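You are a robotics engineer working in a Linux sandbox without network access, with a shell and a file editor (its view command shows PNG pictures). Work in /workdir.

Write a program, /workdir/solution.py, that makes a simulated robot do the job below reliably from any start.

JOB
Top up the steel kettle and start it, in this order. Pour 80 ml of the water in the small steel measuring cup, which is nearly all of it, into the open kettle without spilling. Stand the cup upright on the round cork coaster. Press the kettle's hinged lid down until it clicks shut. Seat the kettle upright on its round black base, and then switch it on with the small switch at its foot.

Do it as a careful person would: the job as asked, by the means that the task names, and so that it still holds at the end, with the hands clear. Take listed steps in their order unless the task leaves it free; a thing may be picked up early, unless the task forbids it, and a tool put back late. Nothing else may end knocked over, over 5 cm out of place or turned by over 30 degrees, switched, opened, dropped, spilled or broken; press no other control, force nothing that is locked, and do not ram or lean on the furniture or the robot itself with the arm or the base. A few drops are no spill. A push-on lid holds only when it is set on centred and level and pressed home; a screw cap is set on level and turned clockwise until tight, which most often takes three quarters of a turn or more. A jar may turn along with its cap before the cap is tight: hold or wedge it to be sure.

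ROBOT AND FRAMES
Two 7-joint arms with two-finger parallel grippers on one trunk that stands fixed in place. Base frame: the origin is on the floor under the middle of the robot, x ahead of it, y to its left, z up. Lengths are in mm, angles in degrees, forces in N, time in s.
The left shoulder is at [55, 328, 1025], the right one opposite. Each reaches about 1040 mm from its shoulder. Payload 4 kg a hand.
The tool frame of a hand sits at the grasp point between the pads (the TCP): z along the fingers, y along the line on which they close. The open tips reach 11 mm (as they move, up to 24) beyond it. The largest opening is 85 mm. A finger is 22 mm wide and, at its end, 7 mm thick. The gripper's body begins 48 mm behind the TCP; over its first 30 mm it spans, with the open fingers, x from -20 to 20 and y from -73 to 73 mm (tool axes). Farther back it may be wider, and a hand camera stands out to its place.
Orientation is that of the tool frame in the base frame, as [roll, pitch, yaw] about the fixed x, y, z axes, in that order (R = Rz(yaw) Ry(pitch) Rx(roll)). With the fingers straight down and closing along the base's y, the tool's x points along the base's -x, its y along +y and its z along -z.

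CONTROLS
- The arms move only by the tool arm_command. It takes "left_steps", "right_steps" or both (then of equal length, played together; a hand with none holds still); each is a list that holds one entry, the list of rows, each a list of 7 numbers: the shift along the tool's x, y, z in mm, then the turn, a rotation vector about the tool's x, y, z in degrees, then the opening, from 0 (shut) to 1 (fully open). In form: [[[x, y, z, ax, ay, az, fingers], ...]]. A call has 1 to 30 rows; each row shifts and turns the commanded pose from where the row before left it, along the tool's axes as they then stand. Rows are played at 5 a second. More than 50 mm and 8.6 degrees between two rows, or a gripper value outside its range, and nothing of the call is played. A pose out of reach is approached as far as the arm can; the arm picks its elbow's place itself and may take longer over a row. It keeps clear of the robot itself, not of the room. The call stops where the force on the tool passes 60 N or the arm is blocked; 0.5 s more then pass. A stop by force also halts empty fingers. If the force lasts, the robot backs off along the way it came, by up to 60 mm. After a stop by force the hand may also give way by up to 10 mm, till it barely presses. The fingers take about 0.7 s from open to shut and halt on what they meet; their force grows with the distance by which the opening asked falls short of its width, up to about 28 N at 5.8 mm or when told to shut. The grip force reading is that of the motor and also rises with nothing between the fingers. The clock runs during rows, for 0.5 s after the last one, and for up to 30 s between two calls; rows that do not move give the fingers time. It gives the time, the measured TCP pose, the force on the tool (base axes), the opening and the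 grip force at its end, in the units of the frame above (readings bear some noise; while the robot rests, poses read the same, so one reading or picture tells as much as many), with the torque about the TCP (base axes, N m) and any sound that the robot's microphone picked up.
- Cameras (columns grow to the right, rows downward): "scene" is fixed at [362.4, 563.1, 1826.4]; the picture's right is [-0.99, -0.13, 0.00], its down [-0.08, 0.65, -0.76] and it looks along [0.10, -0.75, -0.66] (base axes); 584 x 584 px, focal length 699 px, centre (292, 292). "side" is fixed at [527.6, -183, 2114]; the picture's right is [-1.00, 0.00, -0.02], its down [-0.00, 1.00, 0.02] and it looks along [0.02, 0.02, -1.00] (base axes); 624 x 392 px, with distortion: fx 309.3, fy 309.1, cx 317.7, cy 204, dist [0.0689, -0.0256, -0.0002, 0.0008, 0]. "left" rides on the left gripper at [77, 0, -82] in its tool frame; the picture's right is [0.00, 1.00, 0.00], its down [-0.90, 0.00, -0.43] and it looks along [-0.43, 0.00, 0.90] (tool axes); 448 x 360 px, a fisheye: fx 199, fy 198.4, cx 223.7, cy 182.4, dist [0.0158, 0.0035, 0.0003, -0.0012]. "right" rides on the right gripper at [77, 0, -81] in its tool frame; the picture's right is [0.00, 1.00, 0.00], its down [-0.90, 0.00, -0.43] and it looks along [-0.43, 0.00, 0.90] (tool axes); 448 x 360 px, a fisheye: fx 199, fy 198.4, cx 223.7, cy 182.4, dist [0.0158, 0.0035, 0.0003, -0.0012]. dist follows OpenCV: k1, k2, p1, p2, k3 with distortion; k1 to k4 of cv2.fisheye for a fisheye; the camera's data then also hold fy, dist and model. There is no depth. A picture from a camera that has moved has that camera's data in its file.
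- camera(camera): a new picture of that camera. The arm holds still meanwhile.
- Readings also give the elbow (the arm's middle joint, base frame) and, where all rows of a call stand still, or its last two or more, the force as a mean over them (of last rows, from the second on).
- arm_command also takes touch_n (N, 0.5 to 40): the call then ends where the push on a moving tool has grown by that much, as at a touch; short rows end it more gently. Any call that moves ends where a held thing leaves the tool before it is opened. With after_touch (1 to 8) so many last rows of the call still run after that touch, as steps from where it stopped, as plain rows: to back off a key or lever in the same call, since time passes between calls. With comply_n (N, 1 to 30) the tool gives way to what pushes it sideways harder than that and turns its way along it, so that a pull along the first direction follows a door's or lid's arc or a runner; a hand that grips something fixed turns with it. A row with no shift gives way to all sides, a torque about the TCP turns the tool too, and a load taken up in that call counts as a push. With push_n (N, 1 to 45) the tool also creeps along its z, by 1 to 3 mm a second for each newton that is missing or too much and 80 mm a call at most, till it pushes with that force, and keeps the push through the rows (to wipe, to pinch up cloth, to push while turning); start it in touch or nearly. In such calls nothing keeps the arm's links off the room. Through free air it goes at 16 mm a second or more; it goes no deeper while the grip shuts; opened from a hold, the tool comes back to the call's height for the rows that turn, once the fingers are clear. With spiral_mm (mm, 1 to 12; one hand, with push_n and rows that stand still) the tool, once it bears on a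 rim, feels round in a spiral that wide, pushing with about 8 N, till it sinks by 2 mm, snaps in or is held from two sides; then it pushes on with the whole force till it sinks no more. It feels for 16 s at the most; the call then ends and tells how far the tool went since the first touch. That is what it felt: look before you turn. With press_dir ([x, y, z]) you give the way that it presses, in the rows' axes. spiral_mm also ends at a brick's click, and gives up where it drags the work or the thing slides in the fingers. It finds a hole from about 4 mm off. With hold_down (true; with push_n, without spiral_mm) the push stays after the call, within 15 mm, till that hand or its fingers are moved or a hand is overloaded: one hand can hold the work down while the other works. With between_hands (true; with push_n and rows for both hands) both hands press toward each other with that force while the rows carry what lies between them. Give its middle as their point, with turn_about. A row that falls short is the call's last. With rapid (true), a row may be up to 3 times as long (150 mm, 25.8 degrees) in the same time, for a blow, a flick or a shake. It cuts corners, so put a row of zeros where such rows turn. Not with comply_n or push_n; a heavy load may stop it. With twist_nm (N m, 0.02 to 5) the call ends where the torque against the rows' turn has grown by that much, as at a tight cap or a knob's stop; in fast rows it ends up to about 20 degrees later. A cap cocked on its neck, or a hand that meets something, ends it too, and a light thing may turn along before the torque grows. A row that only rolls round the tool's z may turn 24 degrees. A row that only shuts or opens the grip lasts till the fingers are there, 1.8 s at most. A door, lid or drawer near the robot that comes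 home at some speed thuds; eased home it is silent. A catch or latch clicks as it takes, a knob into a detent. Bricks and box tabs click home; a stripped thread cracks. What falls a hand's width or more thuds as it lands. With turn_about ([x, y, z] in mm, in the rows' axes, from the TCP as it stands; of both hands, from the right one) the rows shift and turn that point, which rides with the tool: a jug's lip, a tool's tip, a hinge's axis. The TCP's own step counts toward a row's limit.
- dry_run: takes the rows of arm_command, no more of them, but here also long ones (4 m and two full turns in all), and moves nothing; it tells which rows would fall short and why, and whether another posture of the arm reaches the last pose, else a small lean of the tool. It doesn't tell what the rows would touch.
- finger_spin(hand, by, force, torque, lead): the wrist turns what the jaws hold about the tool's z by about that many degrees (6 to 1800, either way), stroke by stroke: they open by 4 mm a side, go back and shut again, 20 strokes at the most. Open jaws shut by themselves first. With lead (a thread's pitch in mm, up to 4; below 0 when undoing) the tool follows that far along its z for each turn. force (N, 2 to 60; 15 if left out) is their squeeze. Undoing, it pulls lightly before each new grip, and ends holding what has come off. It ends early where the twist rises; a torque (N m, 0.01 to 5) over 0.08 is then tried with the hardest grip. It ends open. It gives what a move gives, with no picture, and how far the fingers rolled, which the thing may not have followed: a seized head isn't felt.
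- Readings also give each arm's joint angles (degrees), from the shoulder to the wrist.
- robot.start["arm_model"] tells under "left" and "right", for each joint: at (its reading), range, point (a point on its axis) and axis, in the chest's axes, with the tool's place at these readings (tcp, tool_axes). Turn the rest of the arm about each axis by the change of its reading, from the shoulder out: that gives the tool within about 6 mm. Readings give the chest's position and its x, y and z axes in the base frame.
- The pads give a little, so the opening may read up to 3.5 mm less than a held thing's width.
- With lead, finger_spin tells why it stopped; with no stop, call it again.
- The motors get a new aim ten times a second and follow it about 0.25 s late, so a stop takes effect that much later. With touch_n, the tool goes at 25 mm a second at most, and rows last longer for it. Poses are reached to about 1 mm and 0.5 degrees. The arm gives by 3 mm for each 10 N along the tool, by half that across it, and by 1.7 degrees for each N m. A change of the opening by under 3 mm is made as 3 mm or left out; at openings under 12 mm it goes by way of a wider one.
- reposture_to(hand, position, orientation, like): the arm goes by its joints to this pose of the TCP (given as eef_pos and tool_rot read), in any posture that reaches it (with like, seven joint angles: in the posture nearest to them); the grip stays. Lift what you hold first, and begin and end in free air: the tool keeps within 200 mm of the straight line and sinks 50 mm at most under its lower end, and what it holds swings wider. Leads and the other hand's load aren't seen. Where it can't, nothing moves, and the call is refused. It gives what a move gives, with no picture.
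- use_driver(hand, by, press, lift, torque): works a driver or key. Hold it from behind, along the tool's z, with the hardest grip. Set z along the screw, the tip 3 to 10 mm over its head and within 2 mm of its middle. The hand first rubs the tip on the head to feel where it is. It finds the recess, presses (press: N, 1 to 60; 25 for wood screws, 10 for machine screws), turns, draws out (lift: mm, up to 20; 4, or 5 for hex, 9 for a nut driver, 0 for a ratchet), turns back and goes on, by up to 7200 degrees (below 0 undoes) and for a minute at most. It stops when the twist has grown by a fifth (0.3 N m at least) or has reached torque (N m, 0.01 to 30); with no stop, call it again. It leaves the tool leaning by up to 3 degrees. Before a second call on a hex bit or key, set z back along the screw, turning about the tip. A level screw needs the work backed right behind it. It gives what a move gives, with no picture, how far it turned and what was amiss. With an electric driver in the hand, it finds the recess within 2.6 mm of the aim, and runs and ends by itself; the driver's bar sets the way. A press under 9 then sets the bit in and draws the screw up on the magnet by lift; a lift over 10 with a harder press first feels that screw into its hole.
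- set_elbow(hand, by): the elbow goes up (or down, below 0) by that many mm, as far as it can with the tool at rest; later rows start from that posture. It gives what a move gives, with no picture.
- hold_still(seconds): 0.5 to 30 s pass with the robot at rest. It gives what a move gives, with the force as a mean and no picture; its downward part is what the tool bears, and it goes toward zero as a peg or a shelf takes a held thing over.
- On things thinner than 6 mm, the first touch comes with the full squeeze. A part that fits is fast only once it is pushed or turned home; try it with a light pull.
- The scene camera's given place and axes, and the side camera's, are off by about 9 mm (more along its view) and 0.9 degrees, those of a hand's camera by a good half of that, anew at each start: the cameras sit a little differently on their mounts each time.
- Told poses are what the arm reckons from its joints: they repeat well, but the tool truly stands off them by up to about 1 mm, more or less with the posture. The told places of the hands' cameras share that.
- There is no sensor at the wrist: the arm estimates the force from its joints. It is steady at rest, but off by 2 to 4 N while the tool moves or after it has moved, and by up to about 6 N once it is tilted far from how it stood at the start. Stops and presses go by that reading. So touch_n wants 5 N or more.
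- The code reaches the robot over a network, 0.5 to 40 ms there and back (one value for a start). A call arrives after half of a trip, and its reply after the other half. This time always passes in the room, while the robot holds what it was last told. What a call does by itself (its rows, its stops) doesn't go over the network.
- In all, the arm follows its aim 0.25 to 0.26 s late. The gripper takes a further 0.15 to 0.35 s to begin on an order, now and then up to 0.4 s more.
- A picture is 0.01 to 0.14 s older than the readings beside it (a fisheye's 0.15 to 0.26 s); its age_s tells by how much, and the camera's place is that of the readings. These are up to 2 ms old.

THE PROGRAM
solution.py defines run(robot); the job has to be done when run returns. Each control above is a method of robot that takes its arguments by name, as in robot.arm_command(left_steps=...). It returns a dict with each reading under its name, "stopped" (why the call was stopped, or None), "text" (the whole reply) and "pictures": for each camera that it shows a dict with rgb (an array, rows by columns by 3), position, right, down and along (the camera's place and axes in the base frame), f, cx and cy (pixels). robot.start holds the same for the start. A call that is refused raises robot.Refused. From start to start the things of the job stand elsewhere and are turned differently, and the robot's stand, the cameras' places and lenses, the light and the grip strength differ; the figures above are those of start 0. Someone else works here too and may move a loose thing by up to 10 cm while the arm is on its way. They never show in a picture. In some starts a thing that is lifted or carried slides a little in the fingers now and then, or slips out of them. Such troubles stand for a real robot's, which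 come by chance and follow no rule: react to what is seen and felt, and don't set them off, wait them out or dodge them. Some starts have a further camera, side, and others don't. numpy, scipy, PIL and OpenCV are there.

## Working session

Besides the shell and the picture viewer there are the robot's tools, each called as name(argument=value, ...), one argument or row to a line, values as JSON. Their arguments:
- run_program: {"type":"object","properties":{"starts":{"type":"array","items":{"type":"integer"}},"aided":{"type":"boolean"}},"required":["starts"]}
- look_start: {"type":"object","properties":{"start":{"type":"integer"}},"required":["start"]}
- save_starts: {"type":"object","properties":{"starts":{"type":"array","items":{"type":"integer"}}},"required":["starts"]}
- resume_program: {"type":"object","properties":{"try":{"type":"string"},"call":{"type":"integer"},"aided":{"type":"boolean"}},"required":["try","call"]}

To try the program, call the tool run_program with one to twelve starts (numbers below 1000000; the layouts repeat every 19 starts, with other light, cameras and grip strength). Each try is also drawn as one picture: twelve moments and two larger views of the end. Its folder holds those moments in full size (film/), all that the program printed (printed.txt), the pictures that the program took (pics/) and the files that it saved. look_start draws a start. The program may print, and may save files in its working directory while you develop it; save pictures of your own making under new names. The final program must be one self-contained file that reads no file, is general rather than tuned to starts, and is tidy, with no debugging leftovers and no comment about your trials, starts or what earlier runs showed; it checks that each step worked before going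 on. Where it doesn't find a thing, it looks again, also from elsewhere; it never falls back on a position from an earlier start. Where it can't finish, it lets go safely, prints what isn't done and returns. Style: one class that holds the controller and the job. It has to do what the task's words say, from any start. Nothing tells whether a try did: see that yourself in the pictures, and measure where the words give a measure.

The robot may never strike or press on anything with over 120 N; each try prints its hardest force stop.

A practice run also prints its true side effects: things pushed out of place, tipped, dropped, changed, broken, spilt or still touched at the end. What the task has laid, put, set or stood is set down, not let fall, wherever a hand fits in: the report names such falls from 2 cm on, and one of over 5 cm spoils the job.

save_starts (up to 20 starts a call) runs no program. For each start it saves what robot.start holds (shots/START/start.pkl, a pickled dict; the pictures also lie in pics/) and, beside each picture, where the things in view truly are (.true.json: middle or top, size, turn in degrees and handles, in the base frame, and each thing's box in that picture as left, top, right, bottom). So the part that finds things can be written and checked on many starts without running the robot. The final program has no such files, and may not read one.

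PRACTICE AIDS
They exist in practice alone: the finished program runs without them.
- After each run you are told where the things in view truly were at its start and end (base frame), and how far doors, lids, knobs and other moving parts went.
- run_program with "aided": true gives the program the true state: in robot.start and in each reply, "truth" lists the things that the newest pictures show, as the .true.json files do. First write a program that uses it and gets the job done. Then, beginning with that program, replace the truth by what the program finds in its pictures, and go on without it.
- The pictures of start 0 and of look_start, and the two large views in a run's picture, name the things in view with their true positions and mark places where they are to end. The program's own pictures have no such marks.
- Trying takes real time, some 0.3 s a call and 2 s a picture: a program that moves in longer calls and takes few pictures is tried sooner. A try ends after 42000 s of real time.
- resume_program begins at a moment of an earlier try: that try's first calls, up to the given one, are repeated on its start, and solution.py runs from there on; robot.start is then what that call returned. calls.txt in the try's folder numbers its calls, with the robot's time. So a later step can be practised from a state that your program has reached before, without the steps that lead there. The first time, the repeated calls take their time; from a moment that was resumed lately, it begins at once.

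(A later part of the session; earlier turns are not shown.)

```bash
cd /workdir && sed -n 420,800p solution.py
```

```text
            count = max(norm(change[..., :3], axis=-1).max() / stride, change[..., 3:5].max() / turn)
            result.extend(np.linspace(start, end, int(count) + 2)[1:])
        return np.stack(result, -2)

    def plan(self, route, ranges, touched=(), load=None, without=(), from_here=False):
        """Searches the ranges of a route's free choices, and the posture to begin it in.

        route(*choices) gives places, the tool's pose within them and a cost of its own;
        load holds points within those places. Returns the choices and the first posture."""
        low, high = np.array(ranges, float).T
        choices = self.random.uniform(low, high, (800, len(low)))
        seeds = self.random.uniform([-80, -3, -80, 97, -90, -38, -175], [80, 37, 80, 97, 90, 122, 175], (800, 7))
        for spread in (0.15, 0.08, 0.04, 0.0):
            places, grip, cost = route(*choices.T)
            grip = np.broadcast_to(grip, (len(choices), 4, 4))
            poses = matrix(self.between(places) + np.zeros((len(choices), 1, 1))) @ grip[:, None]
            if from_here:
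                postures = [self.track(np.tile(self.read("joint angles"), (len(choices), 1)), poses[:, 0], 2)]
            else:
                postures = [wrap(self.track(seeds, poses[:, 0], 14))]
                cost = cost + self.strain(np.linspace(self.REST, postures[0], 24, axis=1))
            for goals in poses.swapaxes(0, 1)[1:]:
                postures.append(self.track(postures[-1], goals, 2))
            postures = np.stack(postures, 1)
            carried = None if load is None else apply(inv(grip), load)
            miss = np.abs(self.forward(postures)[0] - poses)[..., :3, :] * [60, 60, 60, 1]
            travel = np.abs(np.diff(postures, axis=1)).sum((1, 2)) + np.abs(postures[:, 0] - self.REST).sum(1)
            cost = cost + self.strain(postures, touched, carried, without) + miss.max((1, 2, 3)) / 10 + travel / 3000
            parents = np.repeat(np.argsort(cost)[:20], 12)
            noise = self.random.normal(0, spread, (len(parents), len(low) + 7))
            noise[::12] = 0
            choices = np.clip(choices[parents] + noise[:, 7:] * (high - low), low, high)
            seeds = postures[parents, 0] + noise[:, :7] * 150
        if cost.min() > 4:
            raise RuntimeError("no clear way was found")
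        return choices[0], seeds[0]


    # ---------------------------------------------------------------- cameras

    @staticmethod
    def viewpoint(picture):
        result = np.eye(4)
        result[:3] = np.column_stack([picture[key] for key in ("right", "down", "along", "position")])
        return result

    def look(self, hand=None):
        hand = hand or self.hand
        return self.view(self.call("camera", camera=hand)["pictures"][hand], hand)

    def view(self, picture, hand):
        """A picture with its camera's true pose and the pixels that neither lens rim nor fingers hide."""
        view = dict(picture, hand=hand, told=self.viewpoint(picture), edges={})
        view["pose"] = view["told"] @ self.correction[hand]
        rows, columns = np.indices(picture["rgb"].shape[:2])
        free = np.uint8(np.hypot(columns - view["cx"], rows - view["cy"]) < 1.08 * view["f"])
        wide = self.reading[hand + "_grip_width"] / 2
        tip = 12 + 13 * np.sqrt(max(0.0, 1 - (wide / 44) ** 2))
        within = dict(view, pose=self.mount[hand] @ self.correction[hand])
        for side in (-1, 1):
            for box in (((-12, wide - 1, tip - 40), (12, wide + 9, tip + 1)),
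                        ((-15, wide + 1, tip - 62), (15, wide + 30, tip - 36)),
                        ((-21, 0, -60), (21, 58, -42 + (tip - 12) / 2))):
                corners = np.stack(np.meshgrid(*np.linspace(*box, 3).T), -1).reshape(-1, 3) * [1, side, 1]
                cv2.fillConvexPoly(free, cv2.convexHull(np.int32(project(within, corners))), 0)
        view["free"] = cv2.erode(free, np.ones((5, 5)), borderValue=0)
        return view

    def calibrate(self, views):
        """Finds how the camera really sits on its mount: the counter's grain must agree in all views."""
        grid = np.stack(np.meshgrid(np.arange(280, 1000, 2.0), np.arange(-800, 800, 2.0), self.COUNTER), -1)[:, :, 0]
        plans, pairs = [], []
        for view in views:
            pixels = project(view, grid)
            grey = sample(cv2.cvtColor(view["rgb"], cv2.COLOR_RGB2GRAY).astype(np.float32), pixels)
            grain = cv2.GaussianBlur(grey, None, 1) - cv2.GaussianBlur(grey, None, 5)
            grain /= np.sqrt(cv2.GaussianBlur(grain ** 2, None, 8) + 4)
            plans.append((view, np.uint8(np.clip(128 + 45 * grain, 0, 255)),
                          cv2.erode(sample(view["free"], pixels), np.ones((19, 19)))))
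        for (one, first, free), (other, second, also) in combinations(plans, 2):
            spots = cv2.goodFeaturesToTrack(first, 700, 0.03, 7, mask=free & also)
            if spots is None:
                continue
            found, kept, misfit = cv2.calcOpticalFlowPyrLK(first, second, spots, None, winSize=(19, 19), maxLevel=2)
            good = ((kept > 0) & (misfit < 18))[:, 0] & (np.abs(found - spots).max((1, 2)) < 16)
            pairs.append([(view["told"], apply(inv(view["pose"]), sample(grid, where[good])[:, 0]))
                          for view, where in ((one, spots), (other, found)) if good.any()])

        def on_counter(pose, rays):
            rays = rays @ pose[:3, :3].T
            return pose[:2, 3] + rays[:, :2] * (self.COUNTER - pose[2, 3]) / rays[:, 2:]

        def mismatch(change):
            turned = displaced(change)
            ends = [[on_counter(told @ turned, rays) for told, rays in pair] for pair in pairs if pair]
            return np.concatenate([(one - other).ravel() for one, other in ends] + [change * [0.2, 0.2, 0.2, 2, 2, 2]])

        change = np.zeros(6)
        for scale in (5.0, 1.0):
            change = least_squares(mismatch, change, loss="cauchy", f_scale=scale).x
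        self.correction[views[0]["hand"]] = displaced(change)
        for view in views:
            view["pose"] = view["told"] @ displaced(change)

    # ---------------------------------------------------------------- outlines

    def edges(self, view, blur, tint):
        """The way of a view's edges at each pixel: with their sign, without it, and whether it is free."""
        if (blur, tint) not in view["edges"]:
            red, green, blue = cv2.split(view["rgb"].astype(np.float32))
            shade = 400 * (blue - red) / (red + green + blue + 60) if tint else (red + green + blue) / 3
            dy, dx = np.gradient(cv2.GaussianBlur(shade, None, 0.5 + blur / 4))
            slope = (dx + 1j * dy) / (np.hypot(dx, dy) + 9) * view["free"]
            field = np.dstack([slope.real, slope.imag, (slope ** 2).real, (slope ** 2).imag, view["free"]])
            view["edges"][blur, tint] = cv2.GaussianBlur(field.astype(np.float32), None, blur)
        return view["edges"][blur, tint]

    def trace(self, view, outline, poses):
        """Where an outline lies in a view for each pose, its normals there, and what of it shows."""
        points, tangents, outward, (thick, side, _) = outline[:, :3], outline[:, 3:6], outline[:, 6:9], outline[:, 9:].T
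        eyes = inv(poses) @ view["pose"]
        rays = points - np.float32(eyes[:, None, :3, 3])
        flank = np.cross(tangents, rays)
        flank *= (np.copysign(1, np.einsum("nmk,mk->nm", flank, outward) + 1e-6)
                  / np.sqrt(np.einsum("nmk,nmk->nm", flank, flank)))[..., None]
        rays += thick[:, None] * flank
        turn, camera = np.float32(eyes[:, :3, :3]), dict(view, pose=np.eye(4))
        pixels = project(camera, rays @ turn)
        normals = (project(camera, (rays + flank) @ turn) - pixels) @ np.complex64([1, 1j])
        return pixels, normals / (np.abs(normals) + 1e-6), side * np.einsum("nmk,mk->nm", rays, outward) <= 0

    def match(self, views, outline, poses, blur=0.7, tint=False):
        """For each pose, how well the views' edges follow an outline (about 0.5 at best), and how much shows."""
        total, seen = 0, 0
        for view in views:
            pixels, normals, shows = self.trace(view, outline, poses)
            field = sample(self.edges(view, blur, tint), pixels)
            normals = np.where(outline[:, 11], normals, normals ** 2)
            field[..., :2] = np.where(outline[:, 11:], field[..., :2], field[..., 2:4])
            total += (shows * (field[..., 0] * normals.real + field[..., 1] * normals.imag)).sum(1)
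            seen += (shows * field[..., 4]).sum(1)
        return np.array([total, seen]) / (len(outline) * len(views))

    def fit(self, views, outline, guess, spread, tint=False):
        """The best pose near a guess, and its match. spread holds mm along and degrees about its axes."""
        best = np.zeros((1, 6))
        for blur in (3, 3, 3, 1.5, 1.5, 1.5, 1.5, 0.7, 0.7, 0.7, 0.7):
            steps = self.random.normal(0, 1, (400, 6)) * np.exp(-self.random.uniform(0, 5 - blur, (400, 6)))
            tries = np.resize(best, steps.shape)
            tries += steps + (tries - self.random.permutation(tries)) * self.random.uniform(-1, 1, (400, 1))
            tries[:len(best)] = best
            poses = guess @ displaced(tries * spread)
            scores, seen = self.match(views, outline, poses, blur, tint)
            order = np.argsort(0.002 * (tries ** 2).sum(1) - scores)
            best = tries[order[:20]]
        return poses[order[0]], (scores / (0.3 + 0.7 * seen))[order[0]]

    # ---------------------------------------------------------------- finding things

    def parts(self, name):
        return self.OUTLINES["open kettle" if name == "kettle" and self.lid_open else name]

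    def handle(self, views, poses):
        """For each pose of the cup, how plainly its handle shows: even across, and unlike both its sides."""
        rows, total = np.stack(np.meshgrid(np.arange(48, 120, 3), [-12, -4, 4, 12], -2), -1), 0
        for view in views:
            pixels = project(view, apply(poses, rows.reshape(-1, 3))).reshape(len(poses), 4, -1, 2)
            colours = sample(cv2.cvtColor(np.float32(view["rgb"] / 255), cv2.COLOR_RGB2Lab), pixels)
            steps = norm(np.diff(colours, axis=1) * np.float32([1, 3, 3]), axis=-1)
            left, across, right = (steps / (steps + 3.2) * sample(view["free"], pixels).min(1)[:, None]).mean(2).T
            total += np.minimum(left, right) - across
        return total / len(views)

    def search(self, views, name, middle, reach):
        """Looks for a thing within reach of a place, first by its round part or as it was turned there."""
        outline, tint = np.vstack(self.parts(name)), name == "coaster"
        blur, count = (1.5, 60) if len(views) > 1 else (3, 20)

        def extra(poses):
            return self.handle(views, poses) if name == "cup" else np.zeros(len(poses))

        grid = np.stack(np.meshgrid(*[np.arange(-far, far, 3.5) for far in reach], 0), -1)[:, :, 0] + middle[:3]
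        spots, poses = [], frame(grid.reshape(-1, 3), middle[3])
        for part in [self.parts(name)[0][::2]] + [outline[::3]] * (name in self.where):
            scores = self.match(views, part, poses, blur, tint)[0].reshape(grid.shape[:2])
            peaks = scores >= cv2.dilate(scores, np.ones((5, 5)))
            spots.extend(grid[peaks][np.argsort(-scores[peaks])[:count]])
        poses = frame(np.array(spots)[:, None], np.arange(0, 360, 3.0))
        scores = np.array([self.match(views, outline, turns, blur, tint)[0] + extra(turns) for turns in poses])
        guesses = [matrix(middle)] + [poses[i, scores[i].argmax()] for i in np.argsort(-scores.max(1))[:4]]
        poses, scores = map(np.array, zip(*[self.fit(views, outline, guess, (6, 6, 0, 0, 0, 5), tint)
                                            for guess in guesses]))
        best = np.argmax(self.match(views, outline, poses, 0.7, tint)[0] + extra(poses) + [0.02, 0, 0, 0, 0])
        return poses[best], (scores + extra(poses))[best]

    def note(self, name, spot):
        """Notes where a thing is, and keeps the arms clear of it."""
        self.where[name], within = spot, matrix(spot)
        if name == "cup":
            self.block("cup", (-39, -39, -52), (39, 39, 0), within, True)
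            self.block("cup handle", (39, -9, -4), (126, 9, 0), within)
        elif name == "kettle":
            self.block("kettle foot", (-78, -78, 0), (78, 78, 90), within, True)
            self.block("kettle", (-69, -69, 0), (69, 69, 196), within, True)
            self.block("kettle handle", (60, -12, 25), (139, 12, 192), within)
            hinge = within @ frame((62, 0, 199), 0, 82 * self.lid_open)
            self.block("kettle lid", (-118, -60, -8), (2, 60, 20), hinge, True)
        elif name == "blender":
            (x, y, top), far = spot[:3], 2000.0
            self.block("counter", (x - self.EDGE, -far, 0), (far, far, top))
            self.block("left appliances", (x - 109, y - 109, 0), (far, far, top + 170))
            self.block("right appliances", (x - 64, -far, 0), (far, y - 326, top + 200))
            self.block("far left", (x - 354, y + 590, 0), (far, far, top + 100))
            self.block("corner", (-far, -far, 0), (far, y - 516, top + 375))
            self.block("wall cabinets", (x - 164, -far, top + 630), (far, far, 3000))
            self.block("mast", (-200, -110, 0), (110, 110, 3000))

    def spot(self, views, name):
        """Looks for a thing near its last place in each of the views; gives how far it moved, if seen."""
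        before = self.where[name]
        pose, score = max((self.search([view], name, before, (130, 130)) for view in views), key=lambda found: found[1])
        if score < self.LEAST_MATCH[name]:
            return None
        self.note(name, upright(pose))
        return norm(pose[:2, 3] - before[:2])

    def survey(self):
        """Looks over the counter from three sides with each hand, and from new sides each time."""
        views = []
        for hand in ("left", "right"):
            self.use(hand)
            self.rest()
            for posture in self.SURVEY:
                other = self.random.uniform(-1, 1, 7) * [15, 0, 0, 0, 0, 0, 30] * bool(self.surveys)
                self.swing(posture + other)
                views.append(self.look())
            if not self.where:
                self.calibrate(views[-3:])
        self.surveys += 1
        for name in ("kettle", "cup", "coaster", "base", "blender"):
            known = name in self.where
            height = self.where[name][2] if known else self.COUNTER + 52 * (name == "cup")
            middle, reach = place((600, -80, height)), (360, 520)
            if name == "blender":
                middle, reach = self.where["base"] + place((-26, 201, 0)), (70, 70)
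            pose, score = self.search(views, name, middle, reach)
            change = norm(pose[:2, 3] - self.where[name][:2]) if known else 0.0
            if known and name == "base" and change < 8:
                continue  # a close look tells its place more exactly
            if score > self.LEAST_MATCH[name] + 0.08 * (change > 130):
                self.note(name, upright(pose))
            elif not known:
                raise RuntimeError(f"the {name} is not in sight")

    def convincing(self, score, least):
        """Tells whether a match is good enough. Pictures may be dull, so each miss lets a fainter one pass."""
        good = score > least * max(0.7, 0.9 ** self.misses)
        self.misses += not good
        return good

    def still_there(self, view, name):
        """Tells whether a view shows a thing at its noted place, and refines that place."""
        before = matrix(self.where[name])
        if name == "cup":
            outline, turn, least = self.CUP_RIM, 0, 0.14
        else:
            outline, turn, least = np.vstack(self.parts(name)), 2.5, 0.17
        pose, score = self.fit([view], outline, before, (5, 5, 0, 0, 0, turn))
        change = displacement(inv(before) @ pose)
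        if not self.convincing(score, least) or norm(change) > 15:
            return False
        self.note(name, upright(before @ displaced(beyond(change, 7))))
        return True

    def locate(self, name):
        """Looks at a thing from close by. Follows it if it has been moved, and searches anew if it is gone.

        One view shows too little of the cup's handle, so a cup that has been moved is always searched anew."""
        for attempt in range(4):
            hand, here = self.hand, self.where[name]
            height, distance, tilt, toward = {"cup": (0, 170, (0, 15), (0, 360)),
                                              "base": (17, 330, (10, 25), (120, 240)),
                                              "kettle": (196, 270, (12, 30), here[3] + np.array([-50, 20]))}[name]
            grip = frame(distance * UP, 0, 16) @ frame(0 * UP, -90) @ DOWN @ inv(self.mount[hand])
            self.travel(self.plan(lambda *angles: ([place(here[:3] + height * UP, *angles)], grip, 0),
                                  [(-120, 120) if name == "cup" else (-70, 70), tilt, toward])[1])
            view = self.look()
            change = None if name == "cup" else self.spot([view], name)
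            if self.still_there(view, name) if name == "cup" else change is not None and change < 35:
                return self.where[name]
            if name == "cup" or (change is None and attempt):
                self.survey()
                self.use(hand)
        raise RuntimeError(f"the {name} is not in sight")

    def watch(self, name):
        """Looks for a thing with both hands' cameras as they stand; gives how far it has moved."""
        change = self.spot([self.look("left"), self.look("right")], name)
        if change is None:
            raise RuntimeError(f"the {name} is not where it was")
        return change

    def confirm(self, name):
        """Makes sure, with the hand close to a thing, that it is still there. Gives its place and the view."""
        view = self.look()
        if not self.still_there(view, name):
            if name == "kettle":
                self.spot([view], name)
            raise RuntimeError(f"the {name} has been moved")
        return self.where[name], view

    def near(self, name, other, within):
        return norm(self.where[name][:2] - self.where[other][:2]) < within

    def held(self):
        return upright(self.aim[self.hand] @ inv(self.grip))

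    def check_grip(self, most_lean=180.0):
        """Sees how the cup now sits in the fingers, and allows for it from here on. Gives the view.

        If the hand would have to lean more than most_lean to level it, the cup is left to droop."""
        view, pivot = self.look(), self.grip[:3, 3]
        expected = self.pose() @ inv(self.grip) @ frame(pivot)
        outline = moved(frame(-pivot), np.vstack(self.parts("cup")))
        pose, score = self.fit([view], outline, expected, (5, 2, 4, 1, 8, 1.5))
        if not (self.holding() and self.convincing(score, 0.16)):
            raise RuntimeError("the cup has slipped")
        slide = displaced(beyond(displacement(inv(expected) @ pose), (6, 6, 5, 4, 3, 4)))
        grip = inv(slide) @ frame(-pivot) @ self.grip
        self.grip = frame(pivot, 0, min(0.0, most_lean - np.degrees(np.arccos(-grip[2, 2])))) @ grip
        return view

    def water(self, view, cup):
        """The millilitres in the upright cup, by the height at which its far wall turns blue."""
        pose, _ = self.fit([view], self.CUP_RIM, matrix(cup), (4, 4, 3, 0, 0, 0))
        depths = np.arange(6, 40, 0.25)[:, None, None]
        wall = heading(np.linspace(140, 220, 60)) * (38 - depths / 6.5) - depths * UP
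        red, green, blue = sample(np.float32(view["rgb"]), project(view, apply(pose, wall))).T
        tint = ((blue + green - 2 * red) / (red + green + blue + 1)).mean(0)
        rise = np.gradient(cv2.GaussianBlur(tint[:, None], None, 3)[:, 0])
        return 90 + 3.7 * (24.3 - depths.flat[rise.argmax()]) if rise.max() > 0.002 else 0.0

    def water_in_hand(self):
        """The millilitres in the held cup, once they have stopped sloshing."""
        self.call("hold_still", seconds=1.5)
        return self.water(self.check_grip(), self.held())

    def lid_is_up(self, views):
        kettle = matrix(self.where["kettle"])[None]
        return max(self.match([view], self.RAISED_LID, kettle, 1.5)[0, 0] for view in views) > 0.18

    def lamp_is_lit(self):
        """Tells whether there is a bright dot amid the switch's dark pad."""
        view, kettle = self.look(), self.where["kettle"]
        dots = np.stack(np.meshgrid(np.arange(98, 128), np.arange(-14, 15), 18), -1).reshape(-1, 1, 3)
        points = dots + np.vstack([0 * UP, 8 * heading(np.arange(0, 360, 30))])
        shade = sample(np.float32(view["rgb"][..., 2]), project(view, apply(frame(kettle[:3], kettle[3] - 60), points)))
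        return (shade[:, 0] - shade[:, 1:].max(1)).max() > 70

    # ---------------------------------------------------------------- the cup

    TILTS, KEPT = [88, 85, 80, 74, 68, 60], [1, 2.3, 5.8, 11, 18.5, 30]
    POUR_RANGES = [(50, 170), (70, 130), (0, 8), (20, 140)]

    @staticmethod
    def cup_grip(lean, radius, camera=180):
        return frame(np.multiply.outer(radius, heading(0)) - 2 * UP, camera, lean) @ DOWN

    def descend_on(self, name, height):
        """Lowers the open fingers round a thing's handle, once it is seen to be there."""
        spot, _ = self.confirm(name)
        self.follow([spot + place(height * UP), spot], touch_n=12)
        return spot

    def turn_cup(self):
        """Turns the cup where it stands, so that its handle points to the left hand."""
        self.use("right")
        cup = self.locate("cup")
        self.fingers(45)

        def route(azimuth, way, camera, lean, x, y):
```

```bash
cd /workdir && sed -n 800,1141p solution.py
```

```text
        def route(azimuth, way, camera, lean, x, y):
            azimuth = cup[3] + wrap(azimuth - cup[3])
            azimuth = azimuth - 360 * np.sign(azimuth - cup[3]) * (way > 0.8)
            turned = place(cup[:3] + np.stack([x, y, 0 * x], -1), azimuth)
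            cost = (lean / 30) ** 2 + ((azimuth % 360 - 95) / 60) ** 2 + (x ** 2 + y ** 2) / 80 ** 2
            return ([cup + place(75 * UP), cup, turned, turned + place(75 * UP)],
                    self.cup_grip(lean, 66, 180 * np.round(camera)), cost)

        choices, posture = self.plan(route, [(75, 125), (0, 1), (0, 1), (-15, 15), (0, 30), (0, 80)],
                                     ("counter",), self.CUP_POINTS, "cup")
        (_, _, turned, _), self.grip, _ = route(*choices)
        self.travel(posture)
        down = self.descend_on("cup", 75)
        down[3] = cup[3] + wrap(down[3] - cup[3])
        self.take()
        self.follow([down, down + place(2 * UP), turned + place(2 * UP), turned], 50, 25)
        self.note("cup", turned)
        self.release()

    @staticmethod
    def tipped(kettle, azimuth, toward, aside, tilt):
        """The cup's place when it is tipped by tilt with its lip over the kettle's opening.

        While the wall is steep the water clings to it and falls backward, so the lip leads the middle.
        The level cup passes high enough to clear the rim even if it droops in the fingers."""
        lean = np.radians(tilt)
        lip = kettle[:3] + 20 * min(np.cos(lean), 0.7) * heading(toward) - np.multiply.outer(aside, heading(kettle[3]))
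        lip = lip + UP * (196 + np.interp(tilt, [0, 40, 60, 78], [120, 66, 48, 30]))
        return place(lip - 39 * (np.cos(lean) * heading(toward) - np.sin(lean) * UP), azimuth, tilt, toward)

    def pouring_way(self, cup, azimuth, lip, aside, side):
        """From where the cup is, up beside the kettle, level to over its opening, and tipping."""
        kettle, toward = self.where["kettle"], azimuth + lip
        tipping = [self.tipped(kettle, azimuth, toward, aside, tilt) for tilt in (0, 40, 85)]
        beside = kettle[:3] + 150 * heading(side)
        beside[..., 2] = tipping[0][..., 2]
        above = cup[:3] + UP * max(0.0, self.COUNTER + 110 - cup[2])
        return [place(cup[:3], cup[3], 0, toward), place(above, cup[3], 0, toward),
                place(beside, azimuth, 0, toward)] + tipping

    def take_cup(self):
        """Lifts the cup by its handle with the left hand, and gives two readings of the water in it."""
        if abs(wrap(self.where["cup"][3] - 115)) > 70:
            self.turn_cup()
        self.use("left")
        self.fingers(85)
        cup = self.locate("cup")
        self.watch("kettle")
        self.fingers(45)

        def route(lean, *pour):
            way = self.pouring_way(cup, *pour)
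            return [way[1]] + way, self.cup_grip(lean, 72), ((lean - 58) / 30) ** 2

        try:
            (lean, *_), posture = self.plan(route, [(40, 64)] + self.POUR_RANGES, ("counter",), self.CUP_POINTS, "cup")
        except RuntimeError:
            self.turn_cup()
            raise
        self.grip = self.cup_grip(lean, 72)
        self.travel(posture)
        cup = self.descend_on("cup", 58)
        standing = self.water(self.confirm("cup")[1], cup)
        self.take()
        self.follow([cup, cup + place(15 * UP)], 40)
        return [standing, self.water_in_hand()]

    def pour(self):
        readings = self.take_cup()
        for _ in range(4):
            cup = self.held()
            choices, _ = self.plan(lambda *pour: (self.pouring_way(cup, *pour), self.grip, 0), self.POUR_RANGES,
                                   ("counter",), self.CUP_POINTS, "cup", from_here=True)
            way = self.pouring_way(cup, *choices)
            self.follow(way[:3], 80, 20)
            readings.append(self.water_in_hand())
            if self.watch("kettle") < 10:
                break
        else:
            raise RuntimeError("the kettle does not stay in its place")
        self.fill = self.fill or np.median(readings)
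        steps, (azimuth, lip, aside, _) = len(self.trail), choices
        # The cup keeps as much as lies below its lip. A little more than 80 ml is let out, so that none lacks.
        last = np.interp(self.fill - 84, self.KEPT, self.TILTS)

        def tip(start, end, turning):
            tilts = np.linspace(start, end, int(abs(end - start) / 8) + 2)
            self.follow([self.tipped(self.where["kettle"], azimuth, azimuth + lip, aside, tilt) for tilt in tilts],
                        turning=turning)

        self.follow(way[2:4], 80, 20)
        tip(0, 20, 15)
        self.check_grip()
        if self.watch("kettle") > 12 or not self.lid_is_up([self.look("left"), self.look("right")]):
            raise RuntimeError("the kettle is not open under the cup")
        tip(20, last, 6)
        self.call("hold_still", seconds=4)
        tip(last, 0, 20)
        self.follow([way[3], way[2]], 80, 20)
        del self.trail[steps:]
        if self.water_in_hand() > self.fill - 60:
            raise RuntimeError("the water is still in the cup")

    def put_cup(self):
        if not self.trail:
            self.survey()
            if self.near("cup", "coaster", 14):
                return
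            self.take_cup()
        self.check_grip(most_lean=66)
        for _ in range(4):
            cup = self.held()

            def route(azimuth):
                down = place(self.where["coaster"][:3] + 57 * UP, azimuth)
                above = down + place(70 * UP)
                return [cup, above + place(110 * heading(azimuth - 90)), above, down], self.grip, 0

            choices, _ = self.plan(route, [(50, 180)], ("counter",), self.CUP_POINTS, "cup", from_here=True)
            self.follow(route(*choices)[0][:2])
            self.check_grip(most_lean=66)
            if self.watch("coaster") < 15:
                break
        _, beside, above, down = route(*choices)[0]
        self.follow([beside, above, down + place(8 * UP)], 80)
        self.lower(10, 6)
        self.note("cup", down)
        self.release()
        self.fingers(85)
        self.locate("cup")
        self.spot([self.look("right")], "coaster")
        if not self.near("cup", "coaster", 14):
            raise RuntimeError("the cup is not amid the coaster")

    # ---------------------------------------------------------------- the kettle

    def press(self, forces):
        """Presses straight down with growing force until something clicks."""
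        before = len(self.heard)
        for force in forces:
            if "click" not in self.heard[before:]:
                self.lower(30, force)

    def shut_lid(self):
        """Pushes the lid over from behind with the shut fingers, and presses on its knob."""
        self.use("right")
        self.fingers(85)
        kettle = self.locate("kettle")
        self.fingers(0)

        def route(roll, lean, steep, side):
            kettle = self.where["kettle"]
            spots = [(115, 335, lean), (100, 297, lean), (12, 292, lean), (0, 275, steep), (-13, 240, steep)]
            way = [place(kettle[:3] + r * heading(kettle[3]) + z * UP, toward + side + 180 + roll, tilt, toward + side)
                   for r, z, tilt in spots]
            return way, self.TIP, (steep / 30) ** 2 + (side / 60) ** 2

        toward = kettle[3]
        choices, posture = self.plan(route, [(-20, 20), (35, 55), (5, 35), (-45, 45)], ("kettle lid",))
        self.travel(posture)
        self.confirm("kettle")
        way, self.grip, _ = route(*choices)
        self.follow(way[:2], 80)
        self.follow(way[1:3], 40)
        self.follow(way[2:], 80)
        self.press((20, 32, 40))
        self.shift(60 * UP)
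        self.lid_open = False
        self.note("kettle", self.where["kettle"])
        self.fingers(85)
        self.locate("kettle")
        self.lid_open = self.lid_is_up([self.look()])
        self.note("kettle", self.where["kettle"])
        if self.lid_open or "click" not in self.heard:
            raise RuntimeError("the lid has not clicked shut")

    def turn_kettle(self, kettle, azimuth):
        """Turns the kettle on the counter until its handle has that azimuth, and draws it nearer if need be."""
        self.fingers(55)

        def route(lean, pull):
            turned = place(kettle[:3] - np.multiply.outer(pull, heading(0)), kettle[3] + wrap(azimuth - kettle[3]))
            return ([kettle + place(70 * UP), kettle, turned, turned + place(70 * UP)],
                    frame((98, 0, 182), 180, lean) @ DOWN, (lean / 60) ** 2 + (pull / 80) ** 2)

        room = np.clip(kettle[0] - 80 - (self.where["blender"][0] - self.EDGE), 0, 100)
        choices, posture = self.plan(route, [(-15, 40), (0, room)], ("counter",), self.KETTLE_POINTS, "kettle")
        (_, _, turned, _), self.grip, _ = route(*choices)
        self.travel(posture)
        down = self.descend_on("kettle", 70)
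        down[3] = kettle[3] + wrap(down[3] - kettle[3])
        self.take()
        self.follow([down, turned], turning=20)
        self.note("kettle", turned)
        self.release()
        self.fingers(85)

    @staticmethod
    def kettle_grip(rise, spot=(123, 0, 124), roll=42):
        """From the side across the handle: one finger hooks high into its loop, the other props it from outside."""
        return frame(spot) @ frame(0 * UP, 0, rise, 90) @ frame(0 * UP, roll, 90, -90) @ DOWN

    def carrying_way(self, first, rise, last, early, high, ahead):
        """In to the handle at its first azimuth, up, turning on the way to before the base, over it and down."""
        standing, seat = self.where["kettle"], self.where["base"][:3] + 16 * UP
        unturned = np.abs(wrap(first - standing[3])) < 15
        kettle, grip = place(standing[:3], np.where(unturned, standing[3], first)), self.kettle_grip(rise)
        before = kettle + place(-55 * (matrix(kettle) @ grip)[..., :3, 2])
        top, front = seat + np.multiply.outer(high, UP), np.multiply.outer(ahead, heading(180))
        way = [before + place(110 * UP), before, kettle, place(top * UP + kettle[..., :3] * (1 - UP), kettle[..., 3]),
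               place(top + front, kettle[..., 3] + (last - kettle[..., 3]) * early), place(top + front * 0.6, last),
               place(seat + 35 * UP, last), place(seat, last)]
        return way, grip, 0.4 * ~unturned + rise / 15 + ((last - 222) / 20) ** 2 + (high / 200) ** 2

    def take_kettle(self):
        """Hooks the right hand into the handle, which it turns first if need be. Gives the way to the base."""
        self.fingers(85)
        if not self.near("kettle", "base", 130):
            self.locate("base")
            self.spot([self.look()], "blender")
        for _ in range(3):
            kettle = self.locate("kettle")
            ranges, load = [(210, 305), (-1, 20), (208, 232), (0, 1), (35, 180), (80, 200)], self.KETTLE_POINTS
            if self.near("kettle", "base", 60):
                ranges[4:], load = [(35, 36), (0, 1)], None
            self.fingers(70)
            choices, posture = self.plan(self.carrying_way, ranges, ("counter",), load, "kettle")
            (above, before, first, *_), hooked, _ = self.carrying_way(*choices)
            if first[3] == kettle[3]:
                break
            self.turn_kettle(kettle, first[3])
        else:
            raise RuntimeError("the kettle does not turn")
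        self.grip = self.entry = self.kettle_grip(choices[1], (124, 0, 114), 58)
        self.travel(posture)
        self.follow([above, before], touch_n=15)
        (kettle, view), base = self.confirm("kettle"), self.where["base"]
        if not self.near("kettle", "base", 130) and (self.spot([view], "base") or 0) > 20:
            raise RuntimeError("the base has been moved")
        self.note("base", base)
        _, before, *way = self.carrying_way(kettle[3], *choices[1:])[0]
        self.follow([before, way[0]], 60, touch_n=15)
        self.grip = hooked
        self.move(matrix(way[0]) @ hooked, 30, 15)
        self.take(58)
        return way

    def carry_kettle(self):
        standing, *onward, seat = self.take_kettle()
        lifted = standing + place(25 * UP)
        self.follow([standing, lifted], 15)
        if not self.holding():
            raise RuntimeError("the kettle has not come up with the hand")
        self.follow([lifted] + onward, 26, 9)  # any faster, the loaded wrist sags
        if not self.holding():
            raise RuntimeError("the kettle has slipped")
        self.lower(45, 11)
        if self.held()[2] > seat[2] + 14:
            self.shift(20 * UP, 30)
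            raise RuntimeError("the kettle does not sink onto its base")
        self.note("kettle", seat)
        self.release()

    def seated(self):
        self.fingers(85)
        self.locate("kettle")
        return self.near("kettle", "base", 10)

    def seat_kettle(self):
        self.use("right")
        if not (self.near("kettle", "base", 60) and self.seated()):
            self.carry_kettle()
            if not self.seated():
                raise RuntimeError("the kettle does not sit amid its base")

    def switch_on(self):
        self.use("right")
        kettle = self.where["kettle"]
        self.fingers(0)

        def route(roll, lean, side):
            toward, pad = kettle[3] - 60 + side, kettle[:3] + 115 * heading(kettle[3] - 60) + 26 * UP
            away = 90 * frame(0 * UP, 0, lean, toward)[..., :3, 2]
            way = [place(pad + offset, toward + 180 + roll, lean, toward)
                   for offset in (away + 14 * UP, 14 * UP, -10 * UP)]
            return way, self.TIP, ((lean - 35) / 40) ** 2

        choices, posture = self.plan(route, [(-180, 180), (15, 55), (-30, 40)], ("counter",))
        (clear, over, _), self.grip, _ = route(*choices)
        self.travel(posture)
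        for forces in ((8, 16, 26), (30, 40)):
            self.confirm("kettle")
            self.follow([clear, over], 60)
            self.press(forces)
            self.follow([over, clear], 60)
            if self.lamp_is_lit():
                return
        self.done -= 1  # the switch holds only while the kettle sits right, so that is seated anew
        self.carry_kettle()
        raise RuntimeError("the switch's lamp is not lit")

    # ---------------------------------------------------------------- the job

    def unfold(self):
        """Takes both hands up and back from the counter, then to rest."""
        for hand in ("left", "right"):
            self.hand = hand
            x, _, z = self.read("eef_pos")
            raised = frame((1260 - z) * UP) @ self.pose()
            self.play([raised, frame((300 - x, 0, 0)) @ raised], 100)
            self.reposture(self.REST)

    def run(self):
        steps = [(self.unfold, "raise the arms"), (self.survey, "find the things"),
                 (self.pour, "pour 80 ml into the kettle"), (self.put_cup, "stand the cup on the coaster"),
                 (self.shut_lid, "shut the lid"), (self.seat_kettle, "seat the kettle on its base"),
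                 (self.switch_on, "switch the kettle on"), (self.rest, "take the hand clear")]
        troubles, setbacks = (RuntimeError, self.robot.Refused), []
        while len(setbacks) < self.ATTEMPTS:
            try:
                if self.done > 1 and setbacks[-2:] == [self.done] * 2:
                    self.survey()
                while self.done < len(steps):
                    steps[self.done][0]()
                    self.done += 1
                    self.heard, self.misses = "", 0
                return
            except troubles as trouble:
                print(f"Could not {steps[self.done][1]} yet: {trouble}")
                setbacks.append(self.done)
                with suppress(*troubles):
                    self.let_go()
                if steps[self.done][0] == self.pour and "thud" in self.heard:
                    print("The cup has fallen, and its water is lost.")
                    break
        with suppress(*troubles):
            self.rest()
        print("Not done:", "; ".join(words for _, words in steps[self.done:]))


def run(robot):
    KettleJob(robot).run()
```

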